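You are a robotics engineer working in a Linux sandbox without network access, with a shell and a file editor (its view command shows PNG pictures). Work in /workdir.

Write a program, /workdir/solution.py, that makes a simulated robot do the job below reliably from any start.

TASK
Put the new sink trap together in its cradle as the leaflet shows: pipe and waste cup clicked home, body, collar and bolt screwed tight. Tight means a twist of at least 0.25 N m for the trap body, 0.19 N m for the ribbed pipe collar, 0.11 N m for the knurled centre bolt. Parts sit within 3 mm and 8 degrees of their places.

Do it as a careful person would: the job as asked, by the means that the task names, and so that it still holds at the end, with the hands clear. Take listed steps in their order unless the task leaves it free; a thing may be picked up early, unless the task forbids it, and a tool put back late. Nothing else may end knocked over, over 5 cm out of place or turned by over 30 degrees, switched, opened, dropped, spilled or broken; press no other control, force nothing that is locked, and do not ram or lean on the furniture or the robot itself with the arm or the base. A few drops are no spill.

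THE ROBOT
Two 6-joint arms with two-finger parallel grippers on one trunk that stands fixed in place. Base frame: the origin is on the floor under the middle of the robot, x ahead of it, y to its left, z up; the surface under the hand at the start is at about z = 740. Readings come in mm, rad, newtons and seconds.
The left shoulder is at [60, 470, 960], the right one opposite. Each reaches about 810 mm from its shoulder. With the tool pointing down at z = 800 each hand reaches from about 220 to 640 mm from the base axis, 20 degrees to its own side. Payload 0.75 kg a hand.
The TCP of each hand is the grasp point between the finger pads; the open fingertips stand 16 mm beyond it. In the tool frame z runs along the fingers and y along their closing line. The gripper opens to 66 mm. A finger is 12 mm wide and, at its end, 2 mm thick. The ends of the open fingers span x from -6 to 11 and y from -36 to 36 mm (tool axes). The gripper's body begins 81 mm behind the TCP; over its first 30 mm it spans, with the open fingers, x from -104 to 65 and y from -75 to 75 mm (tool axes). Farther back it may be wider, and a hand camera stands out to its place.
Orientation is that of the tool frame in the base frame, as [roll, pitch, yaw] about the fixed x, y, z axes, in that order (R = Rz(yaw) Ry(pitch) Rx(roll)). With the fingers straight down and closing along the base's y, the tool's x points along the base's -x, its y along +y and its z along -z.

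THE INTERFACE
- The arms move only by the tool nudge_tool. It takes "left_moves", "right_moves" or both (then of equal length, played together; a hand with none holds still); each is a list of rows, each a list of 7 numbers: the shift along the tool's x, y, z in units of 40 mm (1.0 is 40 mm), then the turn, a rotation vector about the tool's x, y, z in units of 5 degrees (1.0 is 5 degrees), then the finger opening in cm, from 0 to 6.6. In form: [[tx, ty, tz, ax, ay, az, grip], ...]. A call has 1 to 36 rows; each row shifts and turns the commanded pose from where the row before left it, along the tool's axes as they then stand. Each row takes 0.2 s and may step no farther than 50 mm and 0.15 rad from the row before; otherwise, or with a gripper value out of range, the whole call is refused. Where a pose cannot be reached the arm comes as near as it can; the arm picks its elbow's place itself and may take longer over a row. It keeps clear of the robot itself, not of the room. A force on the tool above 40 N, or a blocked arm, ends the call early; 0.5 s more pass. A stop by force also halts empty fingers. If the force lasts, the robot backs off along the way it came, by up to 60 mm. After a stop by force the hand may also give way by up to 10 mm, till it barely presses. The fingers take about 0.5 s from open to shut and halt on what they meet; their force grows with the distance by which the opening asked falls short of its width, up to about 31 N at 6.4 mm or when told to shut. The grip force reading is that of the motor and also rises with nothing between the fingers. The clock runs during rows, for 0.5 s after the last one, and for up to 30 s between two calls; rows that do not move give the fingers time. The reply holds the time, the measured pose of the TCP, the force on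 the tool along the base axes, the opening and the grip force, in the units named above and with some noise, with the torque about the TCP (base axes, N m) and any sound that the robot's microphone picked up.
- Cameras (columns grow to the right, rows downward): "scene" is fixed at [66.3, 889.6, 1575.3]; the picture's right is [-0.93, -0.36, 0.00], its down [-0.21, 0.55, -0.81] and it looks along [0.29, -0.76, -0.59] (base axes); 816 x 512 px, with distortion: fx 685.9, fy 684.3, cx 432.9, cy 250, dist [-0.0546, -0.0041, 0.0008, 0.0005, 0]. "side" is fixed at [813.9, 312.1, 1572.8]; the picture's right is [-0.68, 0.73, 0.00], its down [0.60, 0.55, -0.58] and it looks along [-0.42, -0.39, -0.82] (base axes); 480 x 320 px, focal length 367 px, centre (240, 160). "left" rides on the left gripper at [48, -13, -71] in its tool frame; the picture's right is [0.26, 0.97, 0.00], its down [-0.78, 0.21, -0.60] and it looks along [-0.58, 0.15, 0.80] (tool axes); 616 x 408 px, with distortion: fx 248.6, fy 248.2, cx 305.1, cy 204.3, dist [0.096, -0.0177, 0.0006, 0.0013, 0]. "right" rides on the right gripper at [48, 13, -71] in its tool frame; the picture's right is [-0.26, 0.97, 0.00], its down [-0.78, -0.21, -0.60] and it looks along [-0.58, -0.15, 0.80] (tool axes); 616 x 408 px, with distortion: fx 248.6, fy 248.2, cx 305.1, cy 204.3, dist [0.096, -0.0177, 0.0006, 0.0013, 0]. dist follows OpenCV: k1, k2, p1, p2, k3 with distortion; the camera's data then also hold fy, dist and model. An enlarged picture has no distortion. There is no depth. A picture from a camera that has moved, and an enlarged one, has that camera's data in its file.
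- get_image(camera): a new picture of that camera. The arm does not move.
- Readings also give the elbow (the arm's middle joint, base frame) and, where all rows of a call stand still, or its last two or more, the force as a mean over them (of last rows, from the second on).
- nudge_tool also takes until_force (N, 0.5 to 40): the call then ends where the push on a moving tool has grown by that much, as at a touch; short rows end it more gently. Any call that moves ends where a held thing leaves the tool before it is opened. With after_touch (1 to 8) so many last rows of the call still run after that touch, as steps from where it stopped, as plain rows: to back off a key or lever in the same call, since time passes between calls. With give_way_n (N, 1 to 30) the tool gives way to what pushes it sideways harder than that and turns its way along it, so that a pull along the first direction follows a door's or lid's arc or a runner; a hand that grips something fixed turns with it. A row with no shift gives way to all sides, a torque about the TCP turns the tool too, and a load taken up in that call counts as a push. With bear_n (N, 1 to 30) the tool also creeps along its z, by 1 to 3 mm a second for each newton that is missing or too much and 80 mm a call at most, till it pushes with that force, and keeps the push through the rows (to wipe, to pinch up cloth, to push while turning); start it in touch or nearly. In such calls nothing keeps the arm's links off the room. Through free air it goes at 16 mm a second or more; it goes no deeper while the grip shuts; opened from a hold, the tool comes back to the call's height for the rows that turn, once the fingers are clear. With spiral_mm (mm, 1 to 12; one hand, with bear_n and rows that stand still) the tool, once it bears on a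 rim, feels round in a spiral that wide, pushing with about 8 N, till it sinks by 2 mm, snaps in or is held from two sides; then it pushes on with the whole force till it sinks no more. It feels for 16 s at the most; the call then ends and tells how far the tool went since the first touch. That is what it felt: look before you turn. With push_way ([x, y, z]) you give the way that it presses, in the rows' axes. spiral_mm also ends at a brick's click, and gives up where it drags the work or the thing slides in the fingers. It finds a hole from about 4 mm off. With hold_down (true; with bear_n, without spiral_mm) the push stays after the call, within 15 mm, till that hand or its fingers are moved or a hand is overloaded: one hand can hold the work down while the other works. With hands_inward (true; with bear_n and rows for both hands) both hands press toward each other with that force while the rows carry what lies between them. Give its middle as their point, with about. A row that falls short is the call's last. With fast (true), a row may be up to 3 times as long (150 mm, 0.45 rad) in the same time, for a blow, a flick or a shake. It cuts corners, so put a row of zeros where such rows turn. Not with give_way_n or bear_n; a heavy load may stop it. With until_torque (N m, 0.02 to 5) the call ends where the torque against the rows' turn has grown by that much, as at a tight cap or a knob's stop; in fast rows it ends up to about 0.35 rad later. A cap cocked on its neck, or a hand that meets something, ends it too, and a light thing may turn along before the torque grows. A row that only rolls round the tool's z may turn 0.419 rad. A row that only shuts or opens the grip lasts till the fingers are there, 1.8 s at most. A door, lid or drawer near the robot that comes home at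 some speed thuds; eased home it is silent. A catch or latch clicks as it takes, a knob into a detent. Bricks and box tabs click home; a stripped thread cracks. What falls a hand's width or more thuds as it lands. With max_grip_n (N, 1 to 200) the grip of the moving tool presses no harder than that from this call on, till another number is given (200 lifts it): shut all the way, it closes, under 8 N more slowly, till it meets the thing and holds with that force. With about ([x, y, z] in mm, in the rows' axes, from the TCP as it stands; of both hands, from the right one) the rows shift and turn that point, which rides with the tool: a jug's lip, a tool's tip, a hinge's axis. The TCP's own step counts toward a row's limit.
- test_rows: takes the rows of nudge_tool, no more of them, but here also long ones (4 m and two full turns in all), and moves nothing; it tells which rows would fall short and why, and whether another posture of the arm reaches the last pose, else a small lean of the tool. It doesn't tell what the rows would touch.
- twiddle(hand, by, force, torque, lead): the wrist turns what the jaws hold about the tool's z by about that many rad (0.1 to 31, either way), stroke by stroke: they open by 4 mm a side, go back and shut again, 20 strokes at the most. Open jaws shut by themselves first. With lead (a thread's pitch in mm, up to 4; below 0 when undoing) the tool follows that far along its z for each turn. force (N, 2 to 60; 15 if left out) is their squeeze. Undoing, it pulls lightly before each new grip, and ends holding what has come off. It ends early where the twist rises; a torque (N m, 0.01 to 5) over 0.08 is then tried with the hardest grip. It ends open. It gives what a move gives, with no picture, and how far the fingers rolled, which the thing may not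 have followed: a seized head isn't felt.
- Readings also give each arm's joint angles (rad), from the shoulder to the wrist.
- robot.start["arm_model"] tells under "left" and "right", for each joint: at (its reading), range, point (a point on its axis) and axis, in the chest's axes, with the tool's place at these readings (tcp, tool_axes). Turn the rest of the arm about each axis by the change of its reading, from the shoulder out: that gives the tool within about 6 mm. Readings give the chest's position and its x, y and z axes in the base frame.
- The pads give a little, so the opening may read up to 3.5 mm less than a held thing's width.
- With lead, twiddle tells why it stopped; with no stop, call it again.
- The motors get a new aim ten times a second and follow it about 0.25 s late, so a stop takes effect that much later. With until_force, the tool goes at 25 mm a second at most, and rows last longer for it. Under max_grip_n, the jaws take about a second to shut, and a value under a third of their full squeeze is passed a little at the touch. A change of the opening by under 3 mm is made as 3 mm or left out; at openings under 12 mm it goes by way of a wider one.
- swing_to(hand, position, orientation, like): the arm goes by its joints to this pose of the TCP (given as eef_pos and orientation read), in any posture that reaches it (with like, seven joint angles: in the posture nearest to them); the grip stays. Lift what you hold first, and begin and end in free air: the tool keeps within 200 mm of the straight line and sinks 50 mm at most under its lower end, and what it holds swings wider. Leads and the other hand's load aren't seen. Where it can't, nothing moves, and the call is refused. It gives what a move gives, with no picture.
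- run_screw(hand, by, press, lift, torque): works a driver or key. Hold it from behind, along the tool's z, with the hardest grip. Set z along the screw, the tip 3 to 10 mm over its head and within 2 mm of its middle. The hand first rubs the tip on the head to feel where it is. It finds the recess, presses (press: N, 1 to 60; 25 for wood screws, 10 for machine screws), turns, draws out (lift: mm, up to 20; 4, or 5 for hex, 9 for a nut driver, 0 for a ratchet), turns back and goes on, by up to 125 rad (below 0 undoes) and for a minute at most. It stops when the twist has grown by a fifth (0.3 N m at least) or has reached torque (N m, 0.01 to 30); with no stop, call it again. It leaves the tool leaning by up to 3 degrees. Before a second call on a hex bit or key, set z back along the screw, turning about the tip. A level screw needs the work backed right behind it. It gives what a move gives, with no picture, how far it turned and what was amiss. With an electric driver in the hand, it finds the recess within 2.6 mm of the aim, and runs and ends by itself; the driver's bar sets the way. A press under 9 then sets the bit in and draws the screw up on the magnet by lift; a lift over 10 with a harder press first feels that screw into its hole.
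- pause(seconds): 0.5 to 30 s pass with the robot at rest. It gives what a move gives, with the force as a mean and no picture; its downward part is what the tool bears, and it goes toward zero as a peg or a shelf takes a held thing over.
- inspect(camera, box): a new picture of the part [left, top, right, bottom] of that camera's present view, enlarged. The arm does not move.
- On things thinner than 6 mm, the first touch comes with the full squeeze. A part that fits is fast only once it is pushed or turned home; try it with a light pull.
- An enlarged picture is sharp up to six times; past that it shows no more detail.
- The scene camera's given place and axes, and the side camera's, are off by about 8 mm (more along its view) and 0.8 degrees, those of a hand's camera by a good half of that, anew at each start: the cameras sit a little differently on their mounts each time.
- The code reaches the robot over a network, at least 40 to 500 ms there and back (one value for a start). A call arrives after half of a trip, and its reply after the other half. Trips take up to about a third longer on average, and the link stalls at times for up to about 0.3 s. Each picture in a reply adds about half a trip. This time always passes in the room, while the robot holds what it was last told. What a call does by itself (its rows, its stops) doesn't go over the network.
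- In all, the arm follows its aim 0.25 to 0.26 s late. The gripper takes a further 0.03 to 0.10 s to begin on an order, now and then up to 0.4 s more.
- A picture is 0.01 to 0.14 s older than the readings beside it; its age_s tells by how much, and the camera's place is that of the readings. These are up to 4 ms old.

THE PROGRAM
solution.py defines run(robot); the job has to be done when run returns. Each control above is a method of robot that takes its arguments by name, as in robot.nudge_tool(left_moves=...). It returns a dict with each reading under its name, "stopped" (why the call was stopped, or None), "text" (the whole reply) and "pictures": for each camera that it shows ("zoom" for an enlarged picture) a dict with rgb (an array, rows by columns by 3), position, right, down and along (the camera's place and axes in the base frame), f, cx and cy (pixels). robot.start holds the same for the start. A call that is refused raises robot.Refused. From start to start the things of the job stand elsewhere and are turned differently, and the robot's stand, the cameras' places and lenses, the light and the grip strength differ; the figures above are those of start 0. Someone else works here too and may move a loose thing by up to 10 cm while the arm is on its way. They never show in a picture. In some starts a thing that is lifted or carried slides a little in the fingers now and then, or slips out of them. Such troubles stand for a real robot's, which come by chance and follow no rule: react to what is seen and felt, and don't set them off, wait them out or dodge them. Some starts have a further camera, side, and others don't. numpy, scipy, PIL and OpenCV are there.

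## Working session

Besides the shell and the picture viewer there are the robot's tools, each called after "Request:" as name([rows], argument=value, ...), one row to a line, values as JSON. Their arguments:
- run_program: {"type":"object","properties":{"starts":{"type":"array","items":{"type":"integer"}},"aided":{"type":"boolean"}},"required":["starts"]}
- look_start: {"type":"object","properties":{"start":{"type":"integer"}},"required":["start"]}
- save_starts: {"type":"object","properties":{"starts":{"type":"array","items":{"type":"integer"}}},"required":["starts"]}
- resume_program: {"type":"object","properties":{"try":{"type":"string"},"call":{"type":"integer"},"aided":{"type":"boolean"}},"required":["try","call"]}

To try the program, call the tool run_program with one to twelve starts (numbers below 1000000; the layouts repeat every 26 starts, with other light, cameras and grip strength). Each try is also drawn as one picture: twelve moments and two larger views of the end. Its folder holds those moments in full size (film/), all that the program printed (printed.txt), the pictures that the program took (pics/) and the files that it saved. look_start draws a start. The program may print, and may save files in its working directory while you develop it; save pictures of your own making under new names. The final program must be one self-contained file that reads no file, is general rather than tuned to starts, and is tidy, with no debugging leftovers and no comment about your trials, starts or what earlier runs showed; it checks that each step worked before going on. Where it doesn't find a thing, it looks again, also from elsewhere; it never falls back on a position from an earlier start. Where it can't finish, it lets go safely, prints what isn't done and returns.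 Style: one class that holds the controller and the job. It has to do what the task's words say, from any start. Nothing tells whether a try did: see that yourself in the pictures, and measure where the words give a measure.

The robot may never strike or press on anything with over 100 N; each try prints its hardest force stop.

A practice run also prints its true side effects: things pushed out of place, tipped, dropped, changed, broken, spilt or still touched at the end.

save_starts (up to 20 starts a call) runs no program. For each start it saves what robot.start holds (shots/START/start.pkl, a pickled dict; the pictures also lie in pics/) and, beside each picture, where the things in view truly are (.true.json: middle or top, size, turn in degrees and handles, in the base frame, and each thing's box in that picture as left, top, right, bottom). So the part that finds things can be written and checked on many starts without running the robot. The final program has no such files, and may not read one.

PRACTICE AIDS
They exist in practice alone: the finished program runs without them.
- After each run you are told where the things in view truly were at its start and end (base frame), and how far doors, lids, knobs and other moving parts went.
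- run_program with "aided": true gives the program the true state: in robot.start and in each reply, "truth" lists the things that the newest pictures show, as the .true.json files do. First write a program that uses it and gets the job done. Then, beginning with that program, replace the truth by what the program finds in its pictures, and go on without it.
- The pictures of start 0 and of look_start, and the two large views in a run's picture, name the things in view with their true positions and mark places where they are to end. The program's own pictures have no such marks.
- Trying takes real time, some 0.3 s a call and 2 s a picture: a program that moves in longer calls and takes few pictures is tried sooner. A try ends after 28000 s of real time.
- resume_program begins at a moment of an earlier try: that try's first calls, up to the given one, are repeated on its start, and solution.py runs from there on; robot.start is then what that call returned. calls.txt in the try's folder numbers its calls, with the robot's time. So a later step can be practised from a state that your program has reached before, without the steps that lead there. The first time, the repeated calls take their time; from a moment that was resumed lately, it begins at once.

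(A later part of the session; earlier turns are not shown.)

Request:
resume_program(try="090_start331", call=91)

```text
start 331: the program ran to its end; ended at 149 s after 0 calls; force stops 0; side effects: trap body is still touched; picture: runs/091_start331/film.png
truly, at the start (base frame, mm): red bowl seal middle [400.0, 235.0, 761.0], turned -90.0 degrees; blue pipe washer middle [535.0, 255.0, 762.0], turned -90.0 degrees; black waste gasket middle [395.0, -80.0, 761.0], turned -90.0 degrees; waste flange middle [403.0, -216.0, 757.0], turned -170.0 degrees; domed stopper middle [622.0, -101.0, 761.0], turned -76.0 degrees; trap body middle [336.0, 340.0, 790.0], turned -1.0 degrees; tail pipe middle [586.0, 130.0, 797.0], turned 6.0 degrees; ribbed pipe collar middle [426.0, 78.0, 761.0], turned -117.0 degrees; waste cup middle [520.0, -234.0, 773.0], turned 167.0 degrees; knurled centre bolt middle [576.0, 45.0, 770.0], turned 98.0 degrees; teal trap board middle [480.0, 95.0, 755.0], turned -90.0 degrees; trap bowl middle [525.0, 95.0, 778.0], turned -90.0 degrees
truly, at the end (base frame, mm): red bowl seal middle [525.0, 95.0, 792.0], turned -33.0 degrees; blue pipe washer middle [535.0, 255.0, 762.0], turned -90.0 degrees; black waste gasket middle [395.0, -80.0, 761.0], turned -90.0 degrees; waste flange middle [403.0, -216.0, 757.0], turned -170.0 degrees; domed stopper middle [622.0, -101.0, 761.0], turned -76.0 degrees; trap body middle [337.0, 339.0, 790.0], turned -1.0 degrees; tail pipe middle [361.0, 140.0, 797.0], turned -56.0 degrees; ribbed pipe collar middle [426.0, 78.0, 761.0], turned -117.0 degrees; waste cup middle [520.0, -234.0, 773.0], turned 167.0 degrees; knurled centre bolt middle [576.0, 45.0, 770.0], turned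 98.0 degrees; trap bowl middle [525.0, 95.0, 778.0], turned -90.0 degrees; teal trap board middle [480.0, 95.0, 755.0], turned -90.0 degrees; leaflet middle [804.0, 163.0, 873.0], turned -97.0 degrees
t: 149.4
left_eef_pos: [322.1, 333.6, 829.4]
left_orientation: [-3.135, 0.293, -2.691]
left_contact_force: [-0.2, 0.6, 6.9]
left_mean force: [-0.21, 0.66, 5.9]
left_ft_torque: [-0.16, 0.02, -0.01]
left_finger_gap: 39.7
left_grip_force: 32.9
left_joint angles: [0.653, 0.059, 0.0, 2.41, -0.48, 0.583, 1.494]
left_elbow: [122.0, 423.2, 1256.0]
left joints allow a turn about the tool's z of: [4.538, -1.571]
```

Request:
resume_program(try="090_start331", call=92)

```text
start 331: the program ran to its end; ended at 151 s after 0 calls; force stops 0; side effects: trap body is still touched; picture: runs/092_start331/film.png
truly, at the start (base frame, mm): red bowl seal middle [400.0, 235.0, 761.0], turned -90.0 degrees; blue pipe washer middle [535.0, 255.0, 762.0], turned -90.0 degrees; black waste gasket middle [395.0, -80.0, 761.0], turned -90.0 degrees; waste flange middle [403.0, -216.0, 757.0], turned -170.0 degrees; domed stopper middle [622.0, -101.0, 761.0], turned -76.0 degrees; trap body middle [336.0, 340.0, 790.0], turned -1.0 degrees; tail pipe middle [586.0, 130.0, 797.0], turned 6.0 degrees; ribbed pipe collar middle [426.0, 78.0, 761.0], turned -117.0 degrees; waste cup middle [520.0, -234.0, 773.0], turned 167.0 degrees; knurled centre bolt middle [576.0, 45.0, 770.0], turned 98.0 degrees; teal trap board middle [480.0, 95.0, 755.0], turned -90.0 degrees; trap bowl middle [525.0, 95.0, 778.0], turned -90.0 degrees
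truly, at the end (base frame, mm): red bowl seal middle [525.0, 95.0, 792.0], turned -33.0 degrees; blue pipe washer middle [535.0, 255.0, 762.0], turned -90.0 degrees; black waste gasket middle [395.0, -80.0, 761.0], turned -90.0 degrees; waste flange middle [403.0, -216.0, 757.0], turned -170.0 degrees; domed stopper middle [622.0, -101.0, 761.0], turned -76.0 degrees; trap body middle [336.0, 338.0, 820.0], turned -1.0 degrees; tail pipe middle [361.0, 140.0, 797.0], turned -56.0 degrees; ribbed pipe collar middle [426.0, 78.0, 761.0], turned -117.0 degrees; waste cup middle [520.0, -234.0, 773.0], turned 167.0 degrees; knurled centre bolt middle [576.0, 45.0, 770.0], turned 98.0 degrees; trap bowl middle [525.0, 95.0, 778.0], turned -90.0 degrees; teal trap board middle [480.0, 95.0, 755.0], turned -90.0 degrees; leaflet middle [804.0, 163.0, 873.0], turned -97.0 degrees
t: 150.9
left_eef_pos: [322.1, 333.1, 859.9]
left_orientation: [-3.131, 0.295, -2.686]
left_contact_force: [0.3, 0.5, -3.3]
left_ft_torque: [-0.06, -0.05, -0.06]
left_finger_gap: 39.7
left_grip_force: 33.1
left_joint angles: [0.654, -0.031, 0.0, 2.381, -0.41, 0.693, 1.412]
left_elbow: [100.1, 440.0, 1262.0]
left joints allow a turn about the tool's z of: [4.363, -1.571]
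```

```bash
cd /workdir; cp /tmp/solution_final.py solution.py; md5sum solution.py
```

```text
1de1e5be08541017919cb28139418c60  solution.py
```

```bash
cd /workdir; cmp solution.py runs/090_start332/solution.py && cmp solution.py runs/086_start260/solution.py && echo "identical to the tested file"; python -c "import ast;ast.parse(open('solution.py').read());print('parses')"; grep -nE "\bopen\(|pickle|imread|imwrite|truth|sys\.path|TODO" solution.py; grep -n "print(" solution.py; for d in runs/086_* runs/087_* runs/088_* runs/089_* runs/090_*; do echo "$d: $(grep -c Setback $d/printed.txt) setbacks; $(tail -1 $d/printed.txt)"; done
```

```text
identical to the tested file
parses
2093:                print(f'Setback: {setback}.')
2105:                print(f'The {hand} hand is not parked: {setback}.')
2114:            print(f'Giving up: {setback}.')
2117:        print('Not done: ' + ', '.join(missing) + '.' if missing else 'The trap is put together.')
runs/086_start260: 1 setbacks; The trap is put together.
runs/086_start263: 0 setbacks; The trap is put together.
runs/086_start266: 2 setbacks; The trap is put together.
runs/086_start267: 0 setbacks; The trap is put together.
runs/086_start268: 0 setbacks; The trap is put together.
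runs/086_start275: 0 setbacks; The trap is put together.
runs/087_start300: 3 setbacks; The trap is put together.
runs/087_start302: 1 setbacks; The trap is put together.
runs/087_start303: 1 setbacks; The trap is put together.
runs/087_start304: 3 setbacks; The trap is put together.
runs/087_start307: 1 setbacks; The trap is put together.
runs/087_start308: 0 setbacks; The trap is put together.
runs/088_start309: 0 setbacks; 
runs/088_start310: 2 setbacks; The trap is put together.
runs/088_start311: 0 setbacks; 
runs/088_start313: 0 setbacks; The trap is put together.
runs/088_start314: 1 setbacks; The trap is put together.
runs/088_start316: 0 setbacks; The trap is put together.
runs/088_start317: 0 setbacks; The trap is put together.
runs/089_start309: 0 setbacks; The trap is put together.
runs/089_start311: 5 setbacks; The trap is put together.
runs/089_start321: 0 setbacks; The trap is put together.
runs/089_start322: 1 setbacks; The trap is put together.
runs/089_start323: 0 setbacks; The trap is put together.
runs/089_start324: 1 setbacks; The trap is put together.
runs/090_start325: 1 setbacks; The trap is put together.
runs/090_start331: 5 setbacks; Not done: body, pipe, washer, collar, cup, gasket, flange, bolt, stopper.
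runs/090_start332: 0 setbacks; The trap is put together.
```

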